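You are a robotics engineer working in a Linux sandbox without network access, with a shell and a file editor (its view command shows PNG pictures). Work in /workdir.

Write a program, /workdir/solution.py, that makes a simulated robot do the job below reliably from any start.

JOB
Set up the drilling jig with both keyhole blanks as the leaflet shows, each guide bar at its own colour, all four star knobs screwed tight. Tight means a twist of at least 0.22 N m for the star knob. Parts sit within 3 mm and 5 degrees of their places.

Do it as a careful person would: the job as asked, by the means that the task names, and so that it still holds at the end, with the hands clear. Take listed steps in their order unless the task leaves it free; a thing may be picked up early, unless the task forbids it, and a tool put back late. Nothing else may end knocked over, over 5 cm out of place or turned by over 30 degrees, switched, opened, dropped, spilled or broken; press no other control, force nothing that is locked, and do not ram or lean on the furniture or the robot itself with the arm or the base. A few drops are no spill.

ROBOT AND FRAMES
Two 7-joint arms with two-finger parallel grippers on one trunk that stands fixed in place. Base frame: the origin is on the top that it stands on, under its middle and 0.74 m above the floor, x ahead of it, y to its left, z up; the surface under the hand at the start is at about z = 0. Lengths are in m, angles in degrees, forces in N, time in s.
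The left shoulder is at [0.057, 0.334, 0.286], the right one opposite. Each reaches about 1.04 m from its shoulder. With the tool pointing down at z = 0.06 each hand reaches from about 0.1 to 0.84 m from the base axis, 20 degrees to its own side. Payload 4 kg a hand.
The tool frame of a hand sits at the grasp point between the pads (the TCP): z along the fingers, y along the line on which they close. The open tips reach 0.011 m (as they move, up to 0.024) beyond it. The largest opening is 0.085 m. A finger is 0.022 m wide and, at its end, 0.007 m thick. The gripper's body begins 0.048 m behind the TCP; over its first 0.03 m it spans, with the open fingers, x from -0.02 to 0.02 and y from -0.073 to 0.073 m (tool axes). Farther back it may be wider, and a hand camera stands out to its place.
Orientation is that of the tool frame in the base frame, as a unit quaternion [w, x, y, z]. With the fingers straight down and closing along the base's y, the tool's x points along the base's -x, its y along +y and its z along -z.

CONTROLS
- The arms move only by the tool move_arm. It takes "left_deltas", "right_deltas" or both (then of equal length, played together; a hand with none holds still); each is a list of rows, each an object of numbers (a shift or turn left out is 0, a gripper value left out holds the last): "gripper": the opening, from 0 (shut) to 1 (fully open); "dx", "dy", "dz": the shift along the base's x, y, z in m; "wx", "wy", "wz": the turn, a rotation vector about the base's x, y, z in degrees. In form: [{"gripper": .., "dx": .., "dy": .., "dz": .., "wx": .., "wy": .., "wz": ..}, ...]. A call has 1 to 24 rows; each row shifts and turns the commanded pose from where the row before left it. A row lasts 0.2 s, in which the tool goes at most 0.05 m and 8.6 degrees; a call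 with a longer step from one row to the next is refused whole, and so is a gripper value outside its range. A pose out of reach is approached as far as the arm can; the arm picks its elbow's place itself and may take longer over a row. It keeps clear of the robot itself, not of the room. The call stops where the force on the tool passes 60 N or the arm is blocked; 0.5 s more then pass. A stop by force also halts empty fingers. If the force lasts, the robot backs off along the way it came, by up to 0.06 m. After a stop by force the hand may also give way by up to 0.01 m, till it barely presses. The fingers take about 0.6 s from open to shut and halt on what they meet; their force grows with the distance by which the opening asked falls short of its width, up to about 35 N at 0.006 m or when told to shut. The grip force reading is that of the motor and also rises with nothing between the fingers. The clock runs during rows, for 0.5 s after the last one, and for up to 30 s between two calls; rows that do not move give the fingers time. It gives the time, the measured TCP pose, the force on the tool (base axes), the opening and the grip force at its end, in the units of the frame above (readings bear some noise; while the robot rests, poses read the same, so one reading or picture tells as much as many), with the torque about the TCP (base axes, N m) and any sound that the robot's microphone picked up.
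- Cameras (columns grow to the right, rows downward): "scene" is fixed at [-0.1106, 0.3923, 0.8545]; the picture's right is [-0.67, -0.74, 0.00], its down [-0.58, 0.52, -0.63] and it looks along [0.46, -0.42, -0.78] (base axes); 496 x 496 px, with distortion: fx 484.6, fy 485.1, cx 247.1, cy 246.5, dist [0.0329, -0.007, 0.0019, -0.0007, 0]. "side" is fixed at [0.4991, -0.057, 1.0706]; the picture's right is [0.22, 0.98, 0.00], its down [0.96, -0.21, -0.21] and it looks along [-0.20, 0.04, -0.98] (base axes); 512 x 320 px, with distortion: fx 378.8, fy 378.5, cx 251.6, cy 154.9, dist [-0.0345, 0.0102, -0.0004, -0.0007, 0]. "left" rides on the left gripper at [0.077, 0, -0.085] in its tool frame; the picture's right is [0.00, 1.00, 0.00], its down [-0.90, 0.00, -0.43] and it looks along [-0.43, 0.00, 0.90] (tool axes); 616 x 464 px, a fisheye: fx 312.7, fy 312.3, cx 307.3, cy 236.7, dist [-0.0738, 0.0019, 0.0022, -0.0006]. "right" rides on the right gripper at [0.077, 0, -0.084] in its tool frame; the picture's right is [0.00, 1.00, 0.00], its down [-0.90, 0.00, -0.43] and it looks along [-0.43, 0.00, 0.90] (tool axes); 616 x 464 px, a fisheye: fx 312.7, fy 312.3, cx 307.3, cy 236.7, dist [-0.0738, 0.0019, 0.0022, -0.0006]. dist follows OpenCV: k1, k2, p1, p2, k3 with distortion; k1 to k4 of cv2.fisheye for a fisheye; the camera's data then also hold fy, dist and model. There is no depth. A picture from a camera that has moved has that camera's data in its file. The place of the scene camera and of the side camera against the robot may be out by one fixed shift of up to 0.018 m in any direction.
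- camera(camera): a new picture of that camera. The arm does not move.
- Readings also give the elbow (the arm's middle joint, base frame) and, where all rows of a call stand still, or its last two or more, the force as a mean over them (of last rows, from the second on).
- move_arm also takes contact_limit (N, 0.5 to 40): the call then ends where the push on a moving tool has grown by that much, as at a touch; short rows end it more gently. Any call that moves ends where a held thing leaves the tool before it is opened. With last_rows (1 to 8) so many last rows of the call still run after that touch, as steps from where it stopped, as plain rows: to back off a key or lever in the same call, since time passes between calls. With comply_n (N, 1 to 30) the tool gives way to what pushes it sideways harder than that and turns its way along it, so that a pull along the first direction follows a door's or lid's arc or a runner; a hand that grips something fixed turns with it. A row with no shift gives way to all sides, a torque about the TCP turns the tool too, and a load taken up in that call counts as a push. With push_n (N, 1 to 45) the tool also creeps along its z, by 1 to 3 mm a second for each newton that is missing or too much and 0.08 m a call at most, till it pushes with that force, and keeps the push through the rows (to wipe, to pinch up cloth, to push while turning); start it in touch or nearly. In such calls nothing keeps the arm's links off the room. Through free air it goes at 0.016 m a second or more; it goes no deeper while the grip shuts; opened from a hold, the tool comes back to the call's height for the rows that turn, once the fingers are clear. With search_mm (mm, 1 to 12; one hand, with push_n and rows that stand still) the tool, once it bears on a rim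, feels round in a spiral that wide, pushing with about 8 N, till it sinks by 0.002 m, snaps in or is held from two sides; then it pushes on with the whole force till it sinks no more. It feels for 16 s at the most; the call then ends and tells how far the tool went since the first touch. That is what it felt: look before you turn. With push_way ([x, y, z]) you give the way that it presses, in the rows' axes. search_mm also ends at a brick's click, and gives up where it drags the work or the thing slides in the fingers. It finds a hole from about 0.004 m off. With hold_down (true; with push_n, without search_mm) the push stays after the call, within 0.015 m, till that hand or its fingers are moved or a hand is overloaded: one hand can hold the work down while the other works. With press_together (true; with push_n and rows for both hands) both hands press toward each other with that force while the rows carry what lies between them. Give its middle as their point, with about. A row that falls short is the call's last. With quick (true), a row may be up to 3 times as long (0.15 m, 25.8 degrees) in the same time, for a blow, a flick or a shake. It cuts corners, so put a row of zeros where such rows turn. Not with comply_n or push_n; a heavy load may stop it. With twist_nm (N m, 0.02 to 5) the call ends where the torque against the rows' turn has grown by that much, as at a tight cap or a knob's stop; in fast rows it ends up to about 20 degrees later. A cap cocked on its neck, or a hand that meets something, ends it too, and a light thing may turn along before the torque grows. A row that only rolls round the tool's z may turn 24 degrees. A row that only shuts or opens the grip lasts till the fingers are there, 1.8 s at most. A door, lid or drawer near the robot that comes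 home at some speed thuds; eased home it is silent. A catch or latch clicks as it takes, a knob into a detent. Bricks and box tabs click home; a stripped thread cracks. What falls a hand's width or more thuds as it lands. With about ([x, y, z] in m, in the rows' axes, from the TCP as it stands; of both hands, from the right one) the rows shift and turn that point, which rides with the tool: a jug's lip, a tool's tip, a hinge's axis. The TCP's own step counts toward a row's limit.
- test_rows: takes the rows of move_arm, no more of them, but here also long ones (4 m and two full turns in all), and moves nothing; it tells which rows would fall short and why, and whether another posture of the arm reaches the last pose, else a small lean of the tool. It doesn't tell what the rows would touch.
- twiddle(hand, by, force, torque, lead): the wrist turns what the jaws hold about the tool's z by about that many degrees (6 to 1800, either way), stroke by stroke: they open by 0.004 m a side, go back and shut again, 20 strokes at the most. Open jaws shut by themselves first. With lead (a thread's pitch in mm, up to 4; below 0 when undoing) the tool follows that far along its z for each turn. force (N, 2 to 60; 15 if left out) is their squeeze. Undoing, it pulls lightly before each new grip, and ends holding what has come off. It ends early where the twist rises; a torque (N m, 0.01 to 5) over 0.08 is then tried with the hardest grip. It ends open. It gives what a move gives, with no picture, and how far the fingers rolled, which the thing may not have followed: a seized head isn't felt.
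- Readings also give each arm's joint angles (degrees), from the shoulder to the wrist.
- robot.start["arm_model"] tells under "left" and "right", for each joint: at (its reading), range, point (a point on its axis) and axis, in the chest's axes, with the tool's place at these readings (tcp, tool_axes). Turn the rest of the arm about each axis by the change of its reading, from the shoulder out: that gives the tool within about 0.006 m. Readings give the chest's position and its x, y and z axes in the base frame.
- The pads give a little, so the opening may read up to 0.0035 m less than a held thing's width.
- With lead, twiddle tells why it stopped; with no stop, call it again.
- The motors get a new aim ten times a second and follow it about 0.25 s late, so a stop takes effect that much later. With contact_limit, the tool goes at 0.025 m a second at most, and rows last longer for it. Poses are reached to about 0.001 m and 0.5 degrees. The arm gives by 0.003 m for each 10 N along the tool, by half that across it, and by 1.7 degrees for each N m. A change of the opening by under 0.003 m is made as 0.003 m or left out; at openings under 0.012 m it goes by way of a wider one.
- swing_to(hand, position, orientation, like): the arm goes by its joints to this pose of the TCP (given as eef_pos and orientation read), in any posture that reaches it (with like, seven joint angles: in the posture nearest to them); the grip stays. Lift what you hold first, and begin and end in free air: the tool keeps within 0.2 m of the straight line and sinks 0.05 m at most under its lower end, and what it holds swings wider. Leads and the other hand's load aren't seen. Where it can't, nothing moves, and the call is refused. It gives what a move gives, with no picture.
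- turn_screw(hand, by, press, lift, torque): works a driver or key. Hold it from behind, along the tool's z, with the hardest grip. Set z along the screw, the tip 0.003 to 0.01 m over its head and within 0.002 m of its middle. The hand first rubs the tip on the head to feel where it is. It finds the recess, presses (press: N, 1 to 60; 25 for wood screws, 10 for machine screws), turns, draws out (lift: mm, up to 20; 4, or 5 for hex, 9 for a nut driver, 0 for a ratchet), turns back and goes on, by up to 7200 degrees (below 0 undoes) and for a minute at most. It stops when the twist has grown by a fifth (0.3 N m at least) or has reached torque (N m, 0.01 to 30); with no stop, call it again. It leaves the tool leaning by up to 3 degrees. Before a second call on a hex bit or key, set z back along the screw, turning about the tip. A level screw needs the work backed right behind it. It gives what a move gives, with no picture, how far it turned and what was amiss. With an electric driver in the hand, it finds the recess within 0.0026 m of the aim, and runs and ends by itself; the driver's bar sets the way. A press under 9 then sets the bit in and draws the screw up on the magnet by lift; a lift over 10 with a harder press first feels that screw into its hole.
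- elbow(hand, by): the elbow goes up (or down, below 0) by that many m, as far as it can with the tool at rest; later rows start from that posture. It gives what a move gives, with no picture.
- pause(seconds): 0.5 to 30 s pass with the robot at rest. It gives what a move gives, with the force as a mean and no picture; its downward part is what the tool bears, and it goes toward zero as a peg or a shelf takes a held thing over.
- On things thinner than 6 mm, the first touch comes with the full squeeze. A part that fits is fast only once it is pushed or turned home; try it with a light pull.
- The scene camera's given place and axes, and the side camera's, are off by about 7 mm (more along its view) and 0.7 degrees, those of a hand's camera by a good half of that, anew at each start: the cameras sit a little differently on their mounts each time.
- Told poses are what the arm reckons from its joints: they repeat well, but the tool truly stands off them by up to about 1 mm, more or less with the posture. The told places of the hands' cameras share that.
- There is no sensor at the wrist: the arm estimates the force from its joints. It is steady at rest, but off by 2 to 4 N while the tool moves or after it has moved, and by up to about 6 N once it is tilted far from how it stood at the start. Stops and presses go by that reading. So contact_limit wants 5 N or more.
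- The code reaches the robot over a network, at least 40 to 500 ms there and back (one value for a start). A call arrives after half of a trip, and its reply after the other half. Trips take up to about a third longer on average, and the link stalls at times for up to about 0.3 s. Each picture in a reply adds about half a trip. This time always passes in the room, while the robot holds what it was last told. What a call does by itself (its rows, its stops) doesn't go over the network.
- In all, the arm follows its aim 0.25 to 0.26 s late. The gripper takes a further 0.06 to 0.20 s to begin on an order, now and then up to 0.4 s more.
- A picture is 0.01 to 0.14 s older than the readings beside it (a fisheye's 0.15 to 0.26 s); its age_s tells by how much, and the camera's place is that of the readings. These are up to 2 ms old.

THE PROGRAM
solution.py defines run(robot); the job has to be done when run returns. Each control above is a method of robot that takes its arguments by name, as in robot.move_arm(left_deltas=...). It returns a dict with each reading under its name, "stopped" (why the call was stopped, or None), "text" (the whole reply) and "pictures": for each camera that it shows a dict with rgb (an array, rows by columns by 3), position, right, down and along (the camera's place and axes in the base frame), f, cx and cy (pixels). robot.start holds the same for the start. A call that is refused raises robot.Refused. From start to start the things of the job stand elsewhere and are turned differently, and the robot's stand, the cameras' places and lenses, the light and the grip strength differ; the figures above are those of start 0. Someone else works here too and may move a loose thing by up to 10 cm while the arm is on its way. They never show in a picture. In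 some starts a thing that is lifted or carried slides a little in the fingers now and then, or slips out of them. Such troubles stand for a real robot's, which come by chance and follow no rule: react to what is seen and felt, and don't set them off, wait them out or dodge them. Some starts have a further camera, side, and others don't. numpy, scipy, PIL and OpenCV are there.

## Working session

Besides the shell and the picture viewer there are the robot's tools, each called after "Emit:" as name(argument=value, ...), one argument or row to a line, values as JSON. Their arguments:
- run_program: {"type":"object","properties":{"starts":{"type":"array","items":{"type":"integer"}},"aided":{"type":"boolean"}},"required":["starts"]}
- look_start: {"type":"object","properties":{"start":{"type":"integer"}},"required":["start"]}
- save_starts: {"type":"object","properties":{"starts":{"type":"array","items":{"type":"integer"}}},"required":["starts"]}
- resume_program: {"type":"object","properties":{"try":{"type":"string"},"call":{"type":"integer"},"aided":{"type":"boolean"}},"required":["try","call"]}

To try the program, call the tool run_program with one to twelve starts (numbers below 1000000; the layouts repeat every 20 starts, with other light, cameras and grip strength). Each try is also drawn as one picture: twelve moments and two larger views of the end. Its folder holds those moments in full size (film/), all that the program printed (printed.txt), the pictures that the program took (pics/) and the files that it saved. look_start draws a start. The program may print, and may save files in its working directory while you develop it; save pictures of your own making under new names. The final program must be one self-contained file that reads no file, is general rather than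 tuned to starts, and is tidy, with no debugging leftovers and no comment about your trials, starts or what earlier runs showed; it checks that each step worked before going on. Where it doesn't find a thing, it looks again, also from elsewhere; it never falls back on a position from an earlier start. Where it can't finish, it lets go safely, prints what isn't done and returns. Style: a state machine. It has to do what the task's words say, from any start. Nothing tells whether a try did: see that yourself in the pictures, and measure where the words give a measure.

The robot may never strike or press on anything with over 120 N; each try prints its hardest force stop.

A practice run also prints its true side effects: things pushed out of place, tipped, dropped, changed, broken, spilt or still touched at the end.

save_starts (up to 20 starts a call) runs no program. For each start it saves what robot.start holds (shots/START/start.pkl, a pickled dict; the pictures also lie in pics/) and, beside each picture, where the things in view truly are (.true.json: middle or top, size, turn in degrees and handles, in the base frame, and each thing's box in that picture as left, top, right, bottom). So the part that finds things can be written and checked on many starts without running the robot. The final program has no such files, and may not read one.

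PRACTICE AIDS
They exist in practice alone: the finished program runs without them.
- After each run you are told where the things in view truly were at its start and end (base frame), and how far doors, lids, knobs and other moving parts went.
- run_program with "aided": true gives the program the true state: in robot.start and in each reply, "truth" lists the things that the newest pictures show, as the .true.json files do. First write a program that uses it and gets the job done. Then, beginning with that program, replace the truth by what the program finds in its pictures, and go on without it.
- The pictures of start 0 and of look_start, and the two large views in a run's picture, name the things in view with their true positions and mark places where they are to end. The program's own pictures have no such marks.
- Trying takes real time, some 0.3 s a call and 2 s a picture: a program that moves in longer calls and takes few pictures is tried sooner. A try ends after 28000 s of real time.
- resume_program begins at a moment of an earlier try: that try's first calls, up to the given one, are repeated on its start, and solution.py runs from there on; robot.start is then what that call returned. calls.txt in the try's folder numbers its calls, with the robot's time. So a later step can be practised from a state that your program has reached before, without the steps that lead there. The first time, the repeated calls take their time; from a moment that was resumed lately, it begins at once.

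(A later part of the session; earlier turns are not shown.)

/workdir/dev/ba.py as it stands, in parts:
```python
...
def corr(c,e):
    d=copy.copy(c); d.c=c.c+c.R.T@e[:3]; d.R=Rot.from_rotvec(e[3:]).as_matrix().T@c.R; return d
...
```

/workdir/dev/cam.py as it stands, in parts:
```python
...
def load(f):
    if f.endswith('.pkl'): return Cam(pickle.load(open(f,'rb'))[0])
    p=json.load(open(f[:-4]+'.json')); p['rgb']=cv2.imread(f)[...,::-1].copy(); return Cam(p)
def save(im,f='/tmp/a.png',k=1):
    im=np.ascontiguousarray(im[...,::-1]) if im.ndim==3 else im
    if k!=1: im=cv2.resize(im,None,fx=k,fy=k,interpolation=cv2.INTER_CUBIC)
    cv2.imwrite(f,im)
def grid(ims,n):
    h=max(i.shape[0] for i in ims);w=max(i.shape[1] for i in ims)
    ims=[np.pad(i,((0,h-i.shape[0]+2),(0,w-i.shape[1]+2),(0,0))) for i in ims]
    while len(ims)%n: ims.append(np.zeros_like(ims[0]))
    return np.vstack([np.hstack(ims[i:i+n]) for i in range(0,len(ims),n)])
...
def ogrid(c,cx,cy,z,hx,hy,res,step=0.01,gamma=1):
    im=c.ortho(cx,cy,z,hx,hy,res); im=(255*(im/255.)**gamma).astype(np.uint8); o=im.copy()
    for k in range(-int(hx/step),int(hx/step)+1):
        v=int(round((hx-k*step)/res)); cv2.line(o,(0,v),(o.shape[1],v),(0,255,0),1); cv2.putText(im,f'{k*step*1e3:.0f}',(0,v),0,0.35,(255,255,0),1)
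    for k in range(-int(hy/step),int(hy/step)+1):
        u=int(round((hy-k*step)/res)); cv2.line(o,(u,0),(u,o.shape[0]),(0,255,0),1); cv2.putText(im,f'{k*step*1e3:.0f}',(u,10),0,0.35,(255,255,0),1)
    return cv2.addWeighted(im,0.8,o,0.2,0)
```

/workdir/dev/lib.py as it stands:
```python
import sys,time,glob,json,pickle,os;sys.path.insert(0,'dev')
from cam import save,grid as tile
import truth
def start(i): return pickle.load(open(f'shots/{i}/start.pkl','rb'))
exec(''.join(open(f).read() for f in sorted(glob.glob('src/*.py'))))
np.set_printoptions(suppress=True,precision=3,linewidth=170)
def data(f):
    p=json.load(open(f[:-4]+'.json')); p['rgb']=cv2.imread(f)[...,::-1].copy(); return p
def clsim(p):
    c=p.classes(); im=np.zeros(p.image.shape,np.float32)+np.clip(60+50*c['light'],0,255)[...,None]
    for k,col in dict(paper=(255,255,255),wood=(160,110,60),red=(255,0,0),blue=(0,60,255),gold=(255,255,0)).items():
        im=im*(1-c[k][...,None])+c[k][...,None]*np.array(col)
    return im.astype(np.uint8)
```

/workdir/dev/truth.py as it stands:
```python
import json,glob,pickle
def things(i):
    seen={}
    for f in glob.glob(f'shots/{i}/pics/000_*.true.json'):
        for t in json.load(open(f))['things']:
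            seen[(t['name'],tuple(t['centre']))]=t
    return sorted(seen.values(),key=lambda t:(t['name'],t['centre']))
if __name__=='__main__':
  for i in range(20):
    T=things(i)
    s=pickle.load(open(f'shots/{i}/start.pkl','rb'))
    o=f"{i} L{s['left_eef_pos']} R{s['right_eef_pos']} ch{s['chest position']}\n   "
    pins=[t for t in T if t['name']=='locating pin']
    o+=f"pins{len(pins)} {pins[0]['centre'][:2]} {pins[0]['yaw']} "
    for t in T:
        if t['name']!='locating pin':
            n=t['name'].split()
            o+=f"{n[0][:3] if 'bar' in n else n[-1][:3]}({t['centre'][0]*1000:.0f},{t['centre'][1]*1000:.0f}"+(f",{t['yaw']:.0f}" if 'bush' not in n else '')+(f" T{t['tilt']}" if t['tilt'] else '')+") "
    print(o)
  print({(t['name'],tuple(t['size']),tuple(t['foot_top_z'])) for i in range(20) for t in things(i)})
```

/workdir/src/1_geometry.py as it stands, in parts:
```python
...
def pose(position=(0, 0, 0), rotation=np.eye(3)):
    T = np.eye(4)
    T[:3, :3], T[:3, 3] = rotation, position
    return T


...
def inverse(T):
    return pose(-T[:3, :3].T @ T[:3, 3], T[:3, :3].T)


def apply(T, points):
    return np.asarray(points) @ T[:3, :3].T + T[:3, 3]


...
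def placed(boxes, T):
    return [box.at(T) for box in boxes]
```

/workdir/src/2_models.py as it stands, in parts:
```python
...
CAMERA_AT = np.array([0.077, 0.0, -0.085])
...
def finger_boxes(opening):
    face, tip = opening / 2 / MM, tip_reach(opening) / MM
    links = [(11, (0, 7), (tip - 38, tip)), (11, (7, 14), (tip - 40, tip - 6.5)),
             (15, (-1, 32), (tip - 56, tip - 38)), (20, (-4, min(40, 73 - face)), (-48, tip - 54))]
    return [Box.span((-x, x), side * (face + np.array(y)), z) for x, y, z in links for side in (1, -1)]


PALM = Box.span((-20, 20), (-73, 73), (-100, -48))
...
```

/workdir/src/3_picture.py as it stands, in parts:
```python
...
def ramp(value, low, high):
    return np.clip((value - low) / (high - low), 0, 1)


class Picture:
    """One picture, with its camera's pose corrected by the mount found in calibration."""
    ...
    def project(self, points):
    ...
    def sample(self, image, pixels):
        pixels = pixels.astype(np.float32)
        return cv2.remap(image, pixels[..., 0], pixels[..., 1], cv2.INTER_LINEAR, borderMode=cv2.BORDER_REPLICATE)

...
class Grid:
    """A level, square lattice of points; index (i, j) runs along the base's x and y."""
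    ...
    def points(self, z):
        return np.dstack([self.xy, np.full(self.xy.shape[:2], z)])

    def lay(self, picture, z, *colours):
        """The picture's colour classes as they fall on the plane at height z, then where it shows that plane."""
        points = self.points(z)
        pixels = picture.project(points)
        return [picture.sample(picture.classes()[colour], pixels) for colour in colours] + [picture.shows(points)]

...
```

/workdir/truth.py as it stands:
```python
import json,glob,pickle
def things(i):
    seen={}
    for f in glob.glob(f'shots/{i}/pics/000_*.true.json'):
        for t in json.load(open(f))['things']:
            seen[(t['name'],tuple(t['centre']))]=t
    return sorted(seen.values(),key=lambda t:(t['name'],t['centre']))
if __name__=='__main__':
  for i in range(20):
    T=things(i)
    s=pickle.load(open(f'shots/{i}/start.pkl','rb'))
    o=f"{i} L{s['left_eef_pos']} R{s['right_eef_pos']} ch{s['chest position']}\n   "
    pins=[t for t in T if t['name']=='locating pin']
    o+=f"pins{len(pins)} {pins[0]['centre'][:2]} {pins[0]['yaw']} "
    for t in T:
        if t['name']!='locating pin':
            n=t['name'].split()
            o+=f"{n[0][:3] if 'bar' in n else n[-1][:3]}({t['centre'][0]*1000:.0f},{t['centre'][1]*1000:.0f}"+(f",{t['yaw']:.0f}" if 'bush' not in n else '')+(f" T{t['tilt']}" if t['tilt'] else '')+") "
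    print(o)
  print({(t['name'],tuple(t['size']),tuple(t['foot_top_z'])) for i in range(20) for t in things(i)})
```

View /workdir/runs/009_start6/film.png

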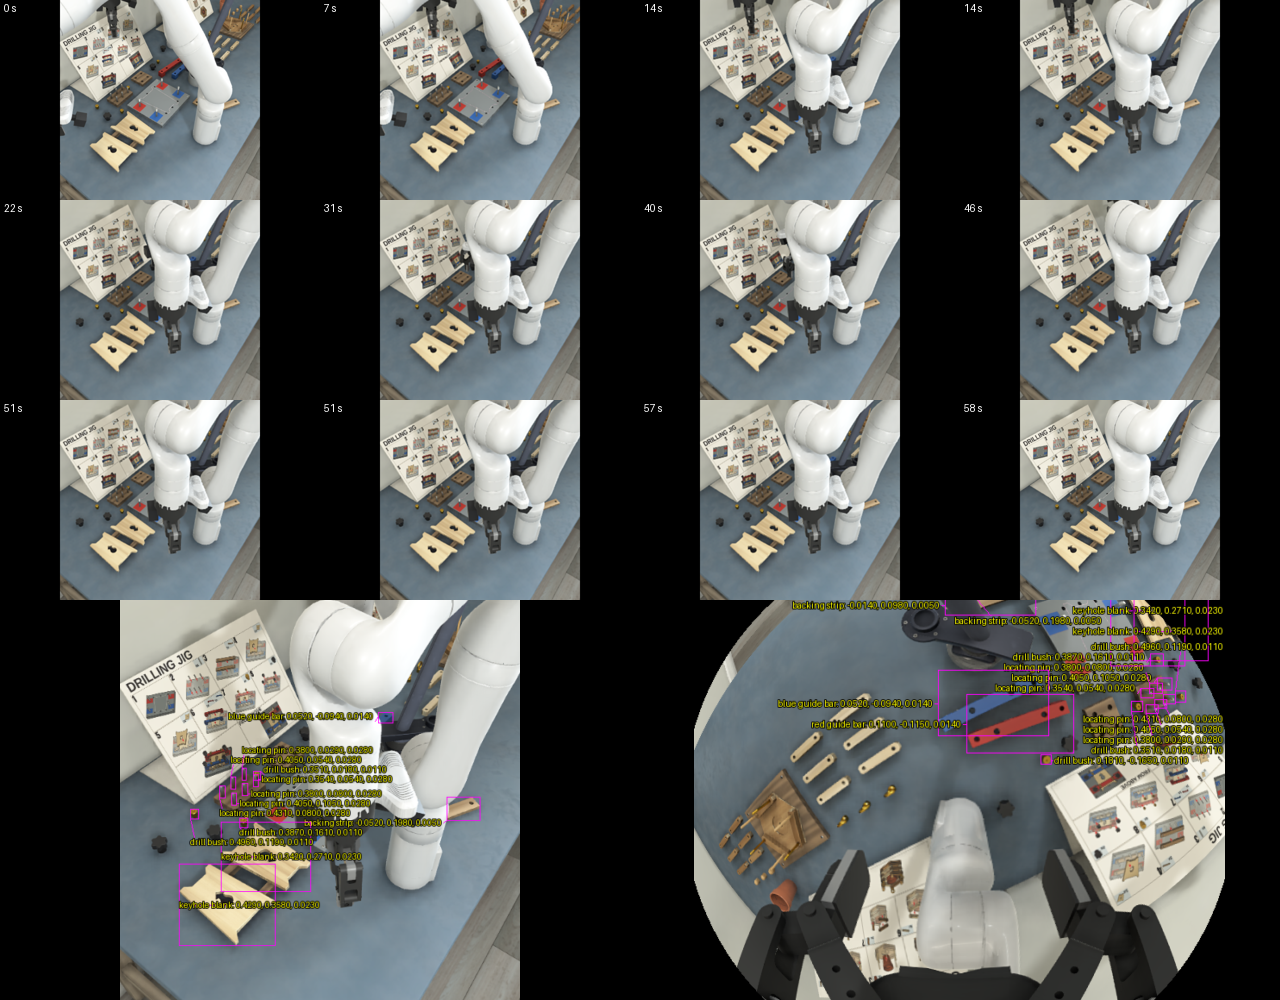

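```bash
cd /workdir && cat runs/009_start6/calls.txt | cut -c1-250; ls runs/009_start6/film; python3 -c "
import pickle
s=pickle.load(open('shots/6/start.pkl','rb'))
for k,v in s.items():
    if k not in ('pictures','text','arm_model'): print(k,v)
print(s['arm_model']['right'])
"
```

```text
1 7.3 s test_rows
2 7.6 s test_rows
3 8.4 s move_arm
4 11.7 s move_arm
5 11.8 s test_rows
6 14.0 s move_arm
7 15.8 s elbow
8 15.9 s test_rows
9 18.7 s move_arm
10 22.3 s swing_to
11 23.4 s pause
12 23.4 s camera
13 31.2 s swing_to
14 32.3 s pause
15 32.4 s camera
16 40.0 s swing_to
17 41.1 s pause
18 41.2 s camera
19 42.1 s test_rows
20 44.5 s move_arm
21 45.6 s pause
22 45.6 s camera
23 46.0 s test_rows
24 49.1 s move_arm
25 50.6 s move_arm
26 51.6 s move_arm
27 52.7 s pause
28 52.8 s camera
29 53.0 s test_rows
30 54.2 s move_arm
31 56.8 s move_arm
32 57.9 s pause
33 57.9 s camera
00_0s.png
01_7s.png
02_14s.png
03_14s.png
04_22s.png
05_31s.png
06_40s.png
07_46s.png
08_51s.png
09_51s.png
10_57s.png
11_58s.png
stopped None
clock 0.0
left_eef_pos [0.5363, 0.491, 0.2733]
left_orientation [0.0, 0.0, 1.0, 0.0]
left_wrist_force [0.0, 0.0, 0.0]
left_ft_torque [0.0, 0.0, 0.0]
left_opening 0.0851
left_grip_force 0.0
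left_joint angles [5.2, 31.3, 41.3, 76.8, -20.4, 79.3, -144.4]
left_elbow [0.2819, 0.3169, 0.643]
right_eef_pos [0.376, -0.0115, 0.3148]
right_orientation [0.0, 0.0, 1.0, 0.0]
right_wrist_force [0.0, 0.0, 0.0]
right_ft_torque [0.0, 0.0, 0.0]
right_opening 0.0851
right_grip_force 0.0
right_joint angles [43.9, 19.4, -1.6, 81.3, 0.5, 79.2, 134.5]
right_elbow [0.1639, -0.2371, 0.6832]
chest position [-0.0001, -0.0002, 0.2857]
chest axes [[1.0, -0.0002, 0.0], [0.0002, 1.0, 0.0], [0.0, 0.0, 1.0]]
{'at': [43.87, 19.4, -1.64, 81.35, 0.53, 79.23, 134.45], 'range': [[-175.0, 175.0], [-126.0, 126.0], [-175.0, 175.0], [2.0, 145.0], [-175.0, 175.0], [-117.0, 117.0], [-175.0, 175.0]], 'point': [[0.06, -0.33, -0.1283], [0.0637, -0.3339, 0.0], [0.1185, -0.29, 0.1985], [0.1643, -0.2371, 0.397], [0.3033, -0.0865, 0.3582], [0.3761, -0.0122, 0.3385], [0.376, -0.0119, 0.171]], 'axis': [[0.0, 0.0, 1.0], [-0.6931, 0.7209, 0.0], [-0.2394, -0.2302, -0.9432], [-0.7123, 0.7019, 0.0095], [-0.6883, -0.7011, 0.1863], [-0.7135, 0.7006, 0.0003], [-0.0002, -0.0007, 1.0]], 'slides': [False, False, False, False, False, False, False], 'tcp': [0.376, -0.0118, 0.029], 'tool_axes': [[-1.0, 0.0005, -0.0002], [0.0005, 1.0, 0.0007], [0.0002, 0.0007, -1.0]]}
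```

```bash
cd /workdir && python3 -c "
from dev.cam import *
ims=[cv2.imread('runs/009_start6/film/'+f)[...,::-1] for f in ['00_0s.png','02_14s.png']]
ims+=[cv2.imread('runs/009_start6/pics/'+f)[...,::-1] for f in ['000_right.png','000_left.png']]
import glob
fs=sorted(glob.glob('runs/009_start6/pics/*.png')); print(fs)
ims+=[cv2.imread(f)[...,::-1] for f in fs[-5:]]
save(grid(ims,3))
"
```

```text
['runs/009_start6/pics/000_left.png', 'runs/009_start6/pics/000_right.png', 'runs/009_start6/pics/000_scene.png', 'runs/009_start6/pics/000_side.png', 'runs/009_start6/pics/015_right.png', 'runs/009_start6/pics/019_right.png', 'runs/009_start6/pics/023_right.png', 'runs/009_start6/pics/028_right.png', 'runs/009_start6/pics/035_right.png', 'runs/009_start6/pics/041_right.png']
```

View /tmp/a.png

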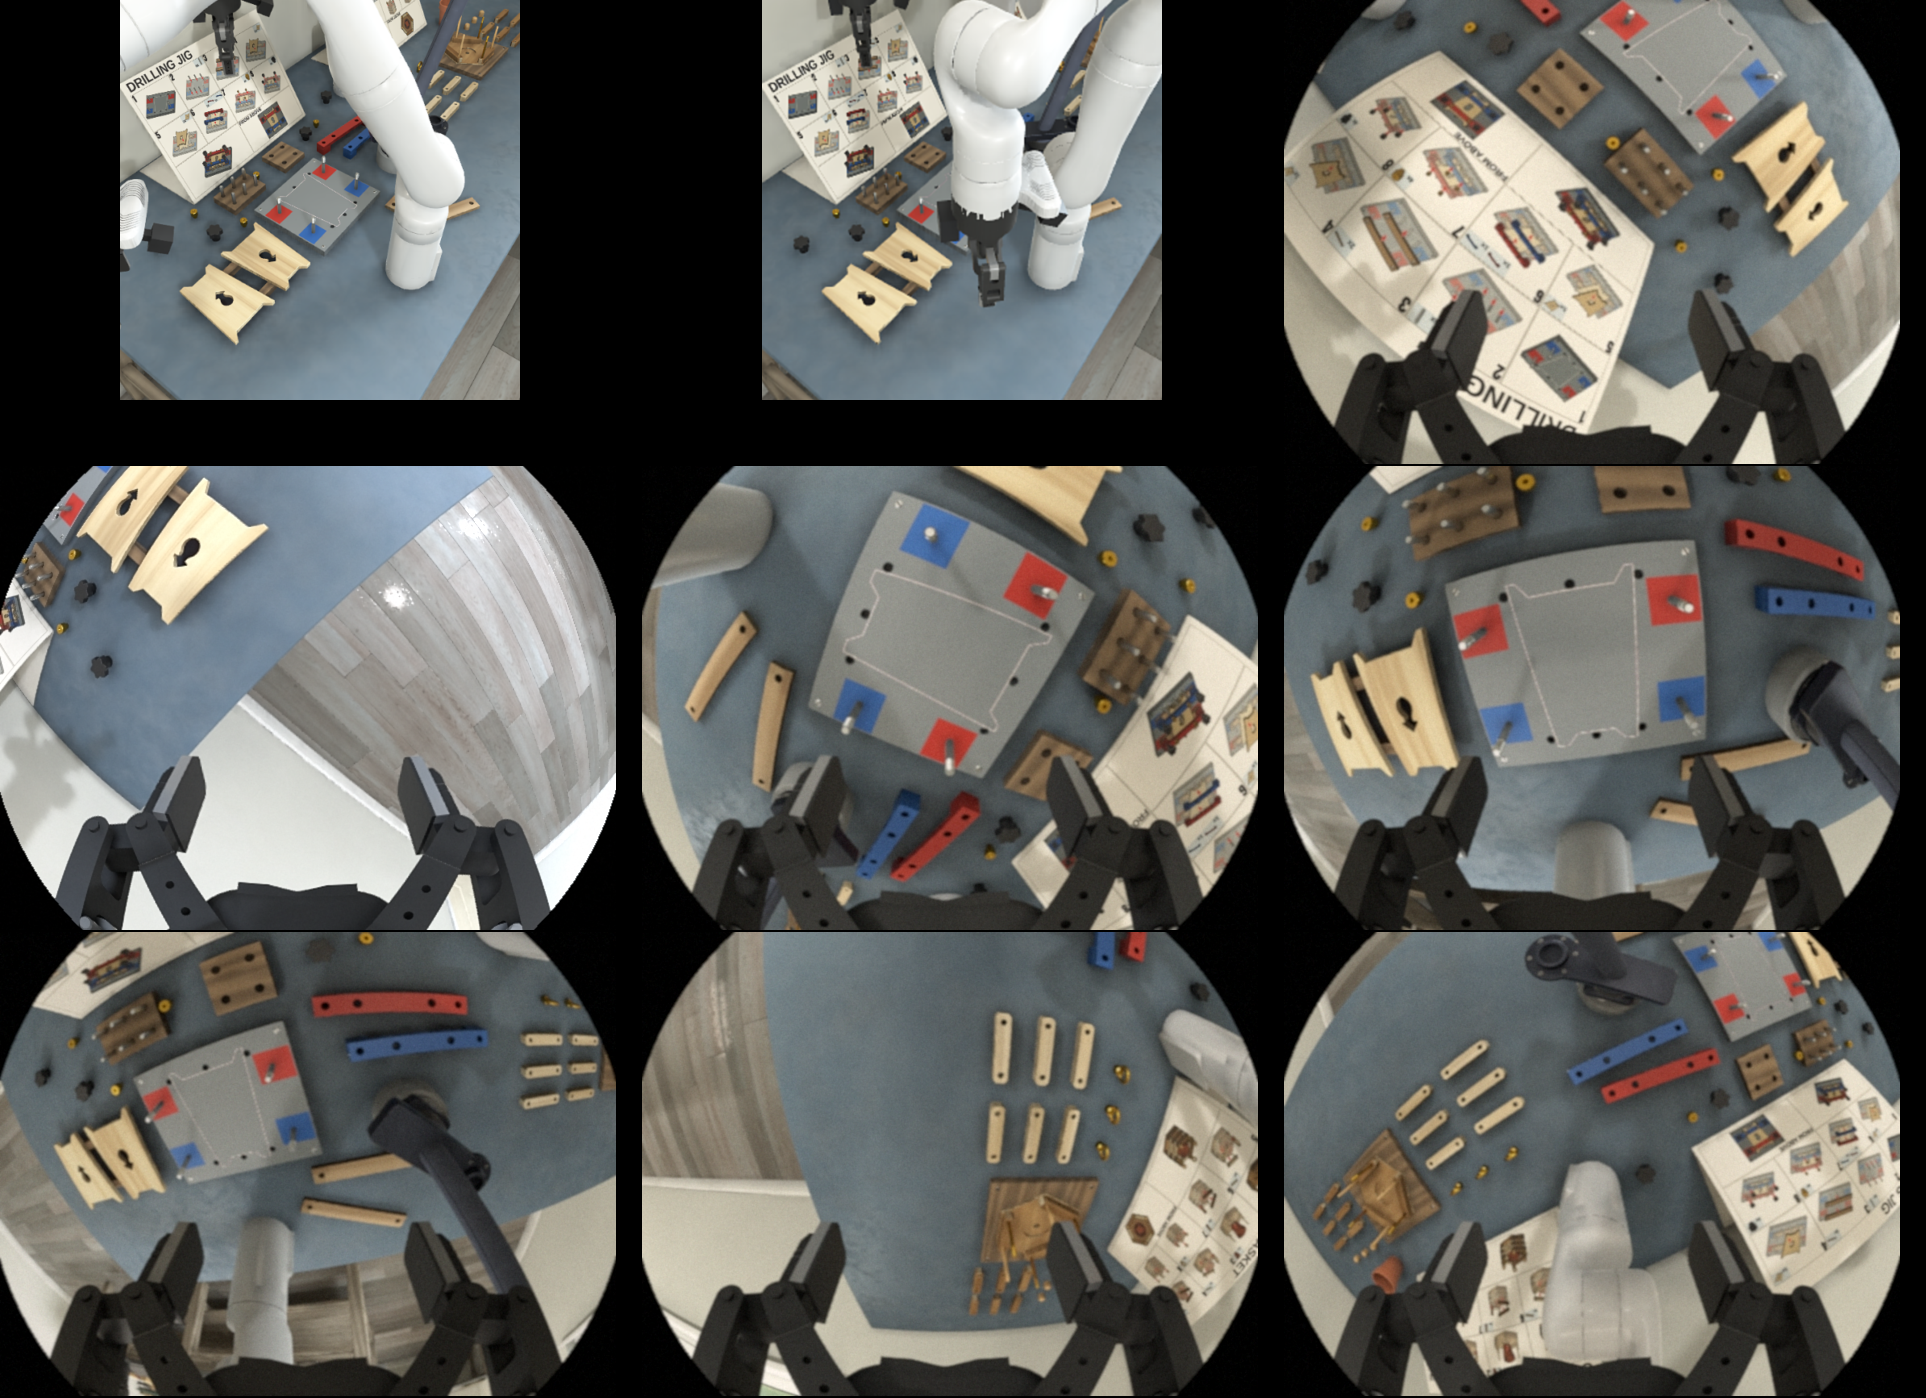

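```bash
cd /workdir && cat >> dev/lib.py <<'EOF'
def album(run):
    cal=pickle.load(open(f'runs/{run}/cal.pkl','rb')); out=[]
    for f in sorted(glob.glob(f'runs/{run}/pics/*_*t.png')):
        if '/000_' in f: continue
        n='left' if 'left' in f else 'right'; d=data(f); p=Picture(d,cal['mount'][n],cal['grey'][n])
        tool=p.told@inverse(pose(CAMERA_AT,np.array([[0,1,0],[-.9026,0,-.4305],[-.4305,0,.9026]]).T))
        p.hand=placed(finger_boxes(0.085)+[PALM],tool); p.file=f; out.append(p)
    return cal['plate'],out
EOF
cat > dev/t3.py <<'EOF'
import sys;sys.path.insert(0,'dev')
from lib import *
ims=[]
for r in ['008_start0','009_start1','009_start3','009_start5']:
    pl,al=album(r)
    for k in (6,13):
        p=al[k]; ims+=[p.image.astype(np.uint8),clsim(p)]
save(tile(ims,4),k=0.8)
EOF
python3 dev/t3.py
```

```text
(no output)
```

View /tmp/a.png

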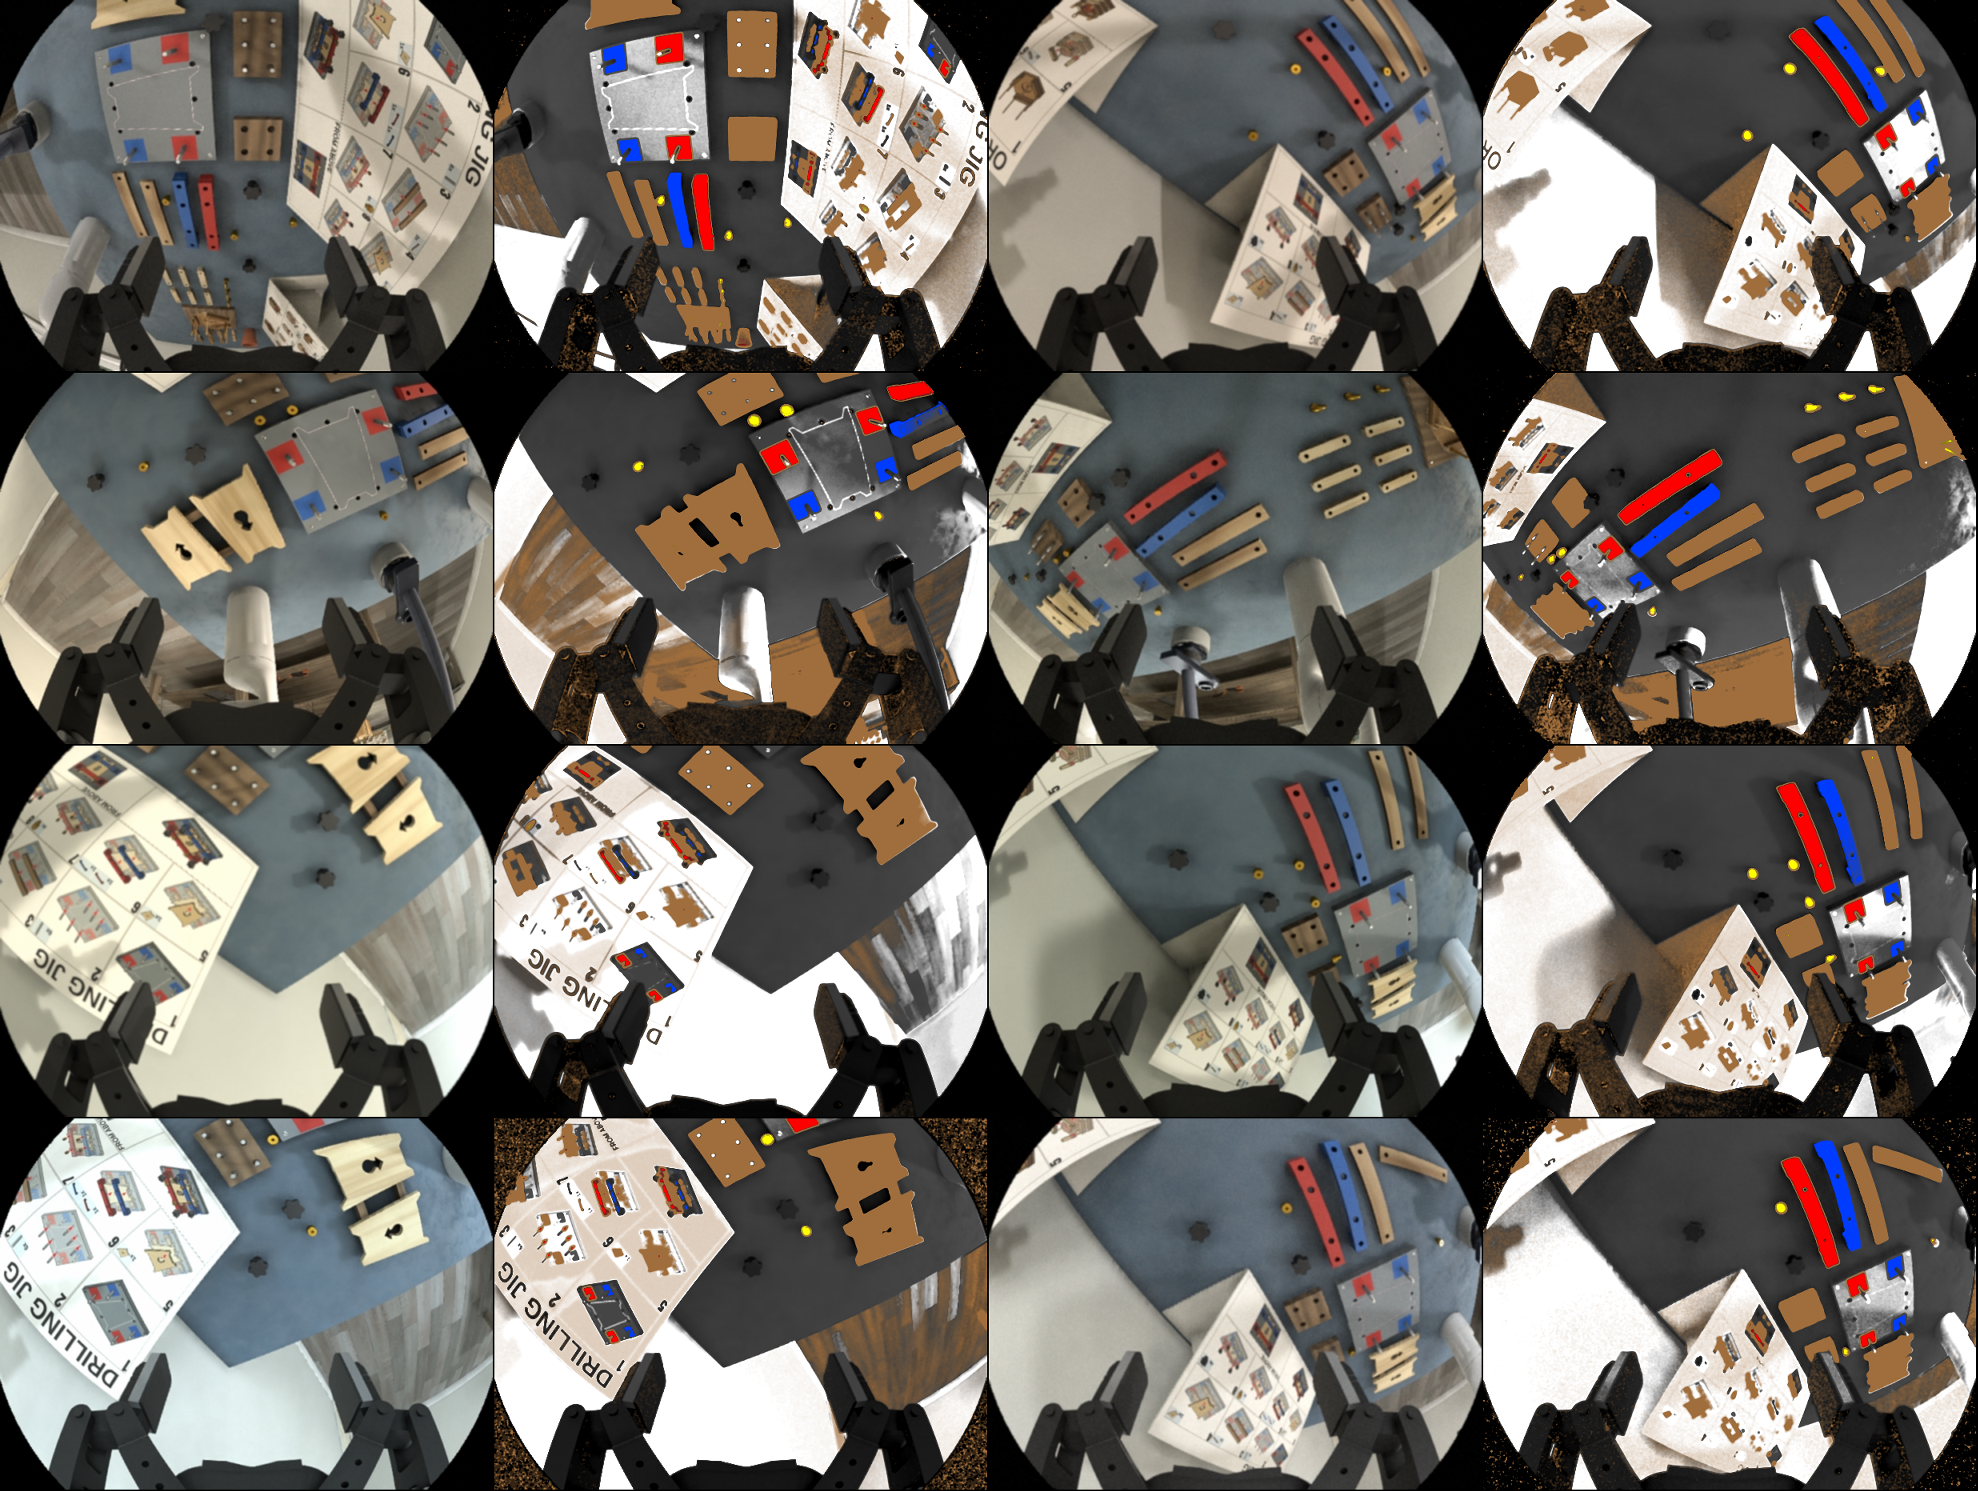

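```bash
cd /workdir && cat > dev/t4.py <<'EOF'
import sys;sys.path.insert(0,'dev')
from lib import *
ims=[]
for r,k,c in [('008_start0',4,(0.14,0.15)),('009_start1',13,(0.14,-0.2)),('009_start3',13,(0.18,-0.25)),('009_start5',6,(0.14,0.24))]:
    pl,al=album(r); p=al[k]
    g=Grid(apply(pl,[*c,0]),0.16,0.0008)
    w,l,seen=g.lay(p,0.028,'warm','light')
    rgb=p.sample(p.image,p.project(g.points(0.028)))
    f=lambda a,lo,hi:(np.dstack([ramp(a,lo,hi)]*3)*255).astype(np.uint8)
    w=cv2.GaussianBlur(w,(0,0),2)
    ims+=[(255*(rgb/255)**0.6).astype(np.uint8),f(w,-0.25,0.1),f(l,-1.2,0.2)]
save(tile(ims,6),k=0.8)
EOF
python3 dev/t4.py
```

```text
(no output)
```

View /tmp/a.png

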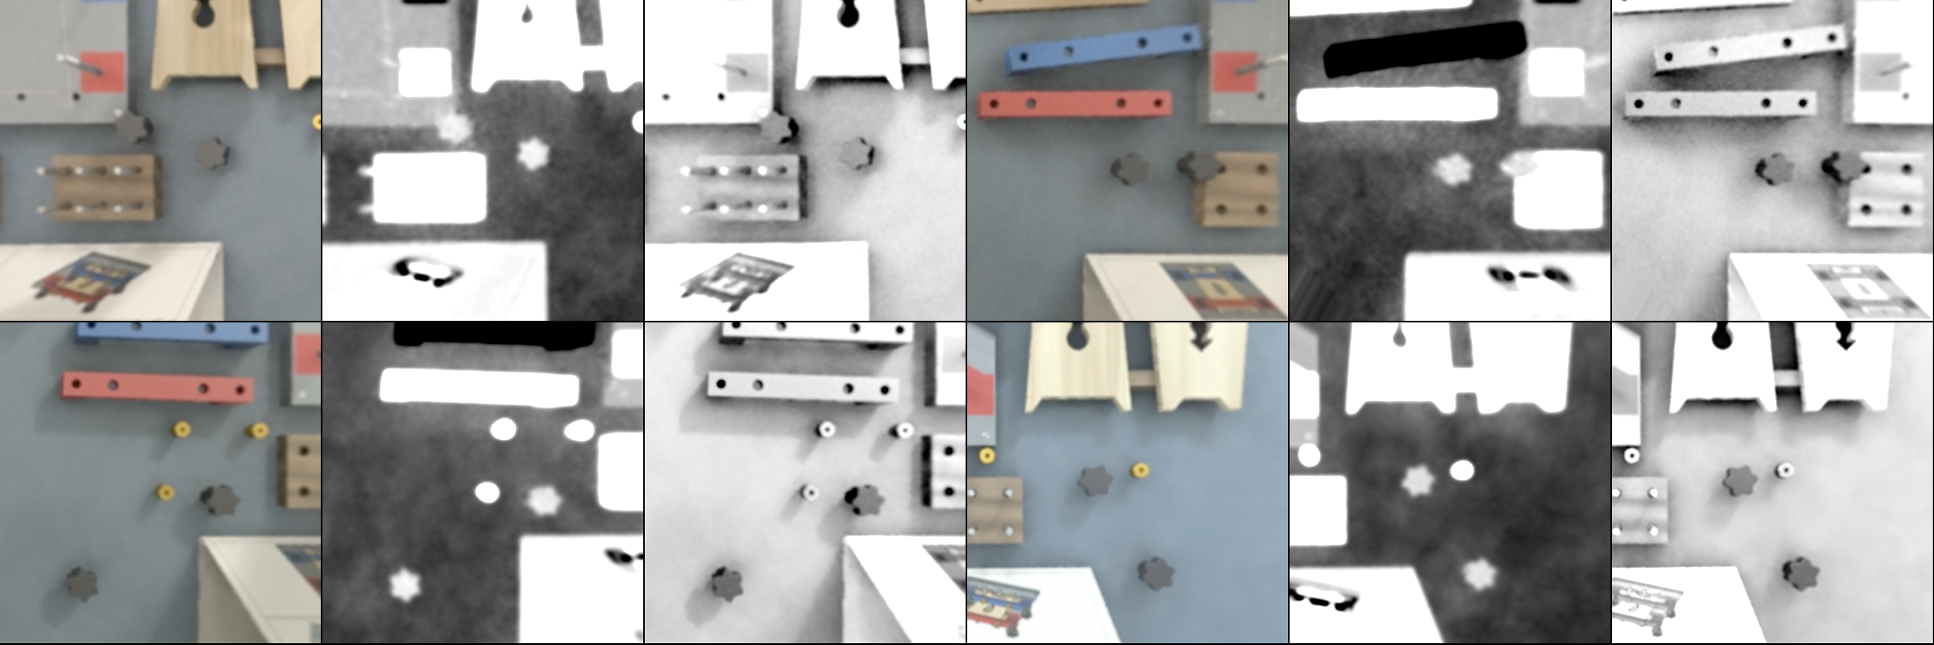

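```bash
cd /workdir && cat dev/ba.py | head -30; cat > dev/t5.py <<'EOF'
import sys;sys.path.insert(0,'dev')
from cam import *
import ba
he=np.load('dev/he0.npy')
c=load('runs/006_start0/pins.pkl'); print(c.c)
c=ba.corr(c,he)
ims=[ogrid(c,0.48,0.075,0.0155,0.05,0.07,0.0002,gamma=0.7),ogrid(c,0.48,0.075,0.051,0.05,0.07,0.0002,gamma=0.7)]
for f in ['004_start0/bush1','004_start0/bush2','006_start0/knob1','006_start0/knob2']:
    ims.append(cv2.resize(load(f'runs/{f}.pkl').rgb,(700,500)))
save(grid(ims,2))
EOF
python3 dev/t5.py
```

```text
import sys;sys.path.insert(0,'dev')
from cam import *
from scipy.optimize import least_squares
from scipy.spatial.transform import Rotation as Rot
import copy
def circ(x,y,z,r,w,n=24):
    a=np.arange(n)*2*np.pi/n; return np.c_[x+r*np.cos(a),y+r*np.sin(a),np.full(n,z)],np.c_[np.cos(a),np.sin(a),0*a],np.tile(w,(n,1))
def poly(pts,z,w,n=10):
    pts=np.array(pts,float);P=[];N=[]
    for a,b in zip(pts,np.roll(pts,-1,0)):
        t=(np.arange(n)+1)/(n+1); d=(b-a)/np.linalg.norm(b-a); P.append(a+t[:,None]*(b-a)); N.append(np.tile([d[1],-d[0],0],(n,1)))
    P=np.vstack(P); return np.c_[P,np.full(len(P),z)],np.vstack(N),np.tile(w,(len(P),1))
def rect(x,y,a,b,z,w,n=10): return poly([(x-a,y-b),(x+a,y-b),(x+a,y+b),(x-a,y+b)],z,w,n)
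def cat(L): return [np.vstack([l[i] for l in L]) for i in range(3)]
def place(M,x,y,a):
    R=Rot.from_euler('z',a).as_matrix(); return M[0]@R.T+[x,y,0],M[1]@R.T,M[2]
def corr(c,e):
    d=copy.copy(c); d.c=c.c+c.R.T@e[:3]; d.R=Rot.from_rotvec(e[3:]).as_matrix().T@c.R; return d
def meas(c,M,reach):
    P,N,W=M; uv=c.proj(P); T=np.cross([0,0,1],N); t=c.proj(P+T*1e-3)-uv; n=np.c_[t[:,1],-t[:,0]]; n/=np.linalg.norm(n,axis=1)[:,None]
    n*=np.sign(((c.proj(P+N*1e-3)-uv)*n).sum(1))[:,None]
    s=np.arange(-reach-1,reach+1.01,0.25); m=(uv[:,None]+s[None,:,None]*n[:,None]).astype(np.float32)
    im=cv2.GaussianBlur(c.rgb.astype(np.float32),(0,0),0.6)
    pr=(cv2.remap(im,m[...,0],m[...,1],cv2.INTER_CUBIC)*W[:,None]).sum(2); g=pr[:,:-6]-pr[:,6:]; s=s[3:-3]
    k=g[:,1:-1].argmax(1)+1; i=np.arange(len(k)); a,b,d=g[i,k-1],g[i,k],g[i,k+1]
    off=s[k]+0.25*0.5*(a-d)/np.minimum(a-2*b+d,-1e-6); ok=(b>5)&(b>=a)&(b>=d)
    return uv+off[:,None]*n,n,ok
RED=[.8,-.45,-.4];BLUE=[-.75,-.3,.55];DARK=[-.58]*3;LIGHT=[.7,.6,.4];WOOD=[.85,.5,-.1]
def plate(g):
    z,px,py,pa,pb,hx1,hy1,hx2,hx3,hy3,hx4,r,L,Wd=g; 
[0.4801 0.0758 0.1903]
```

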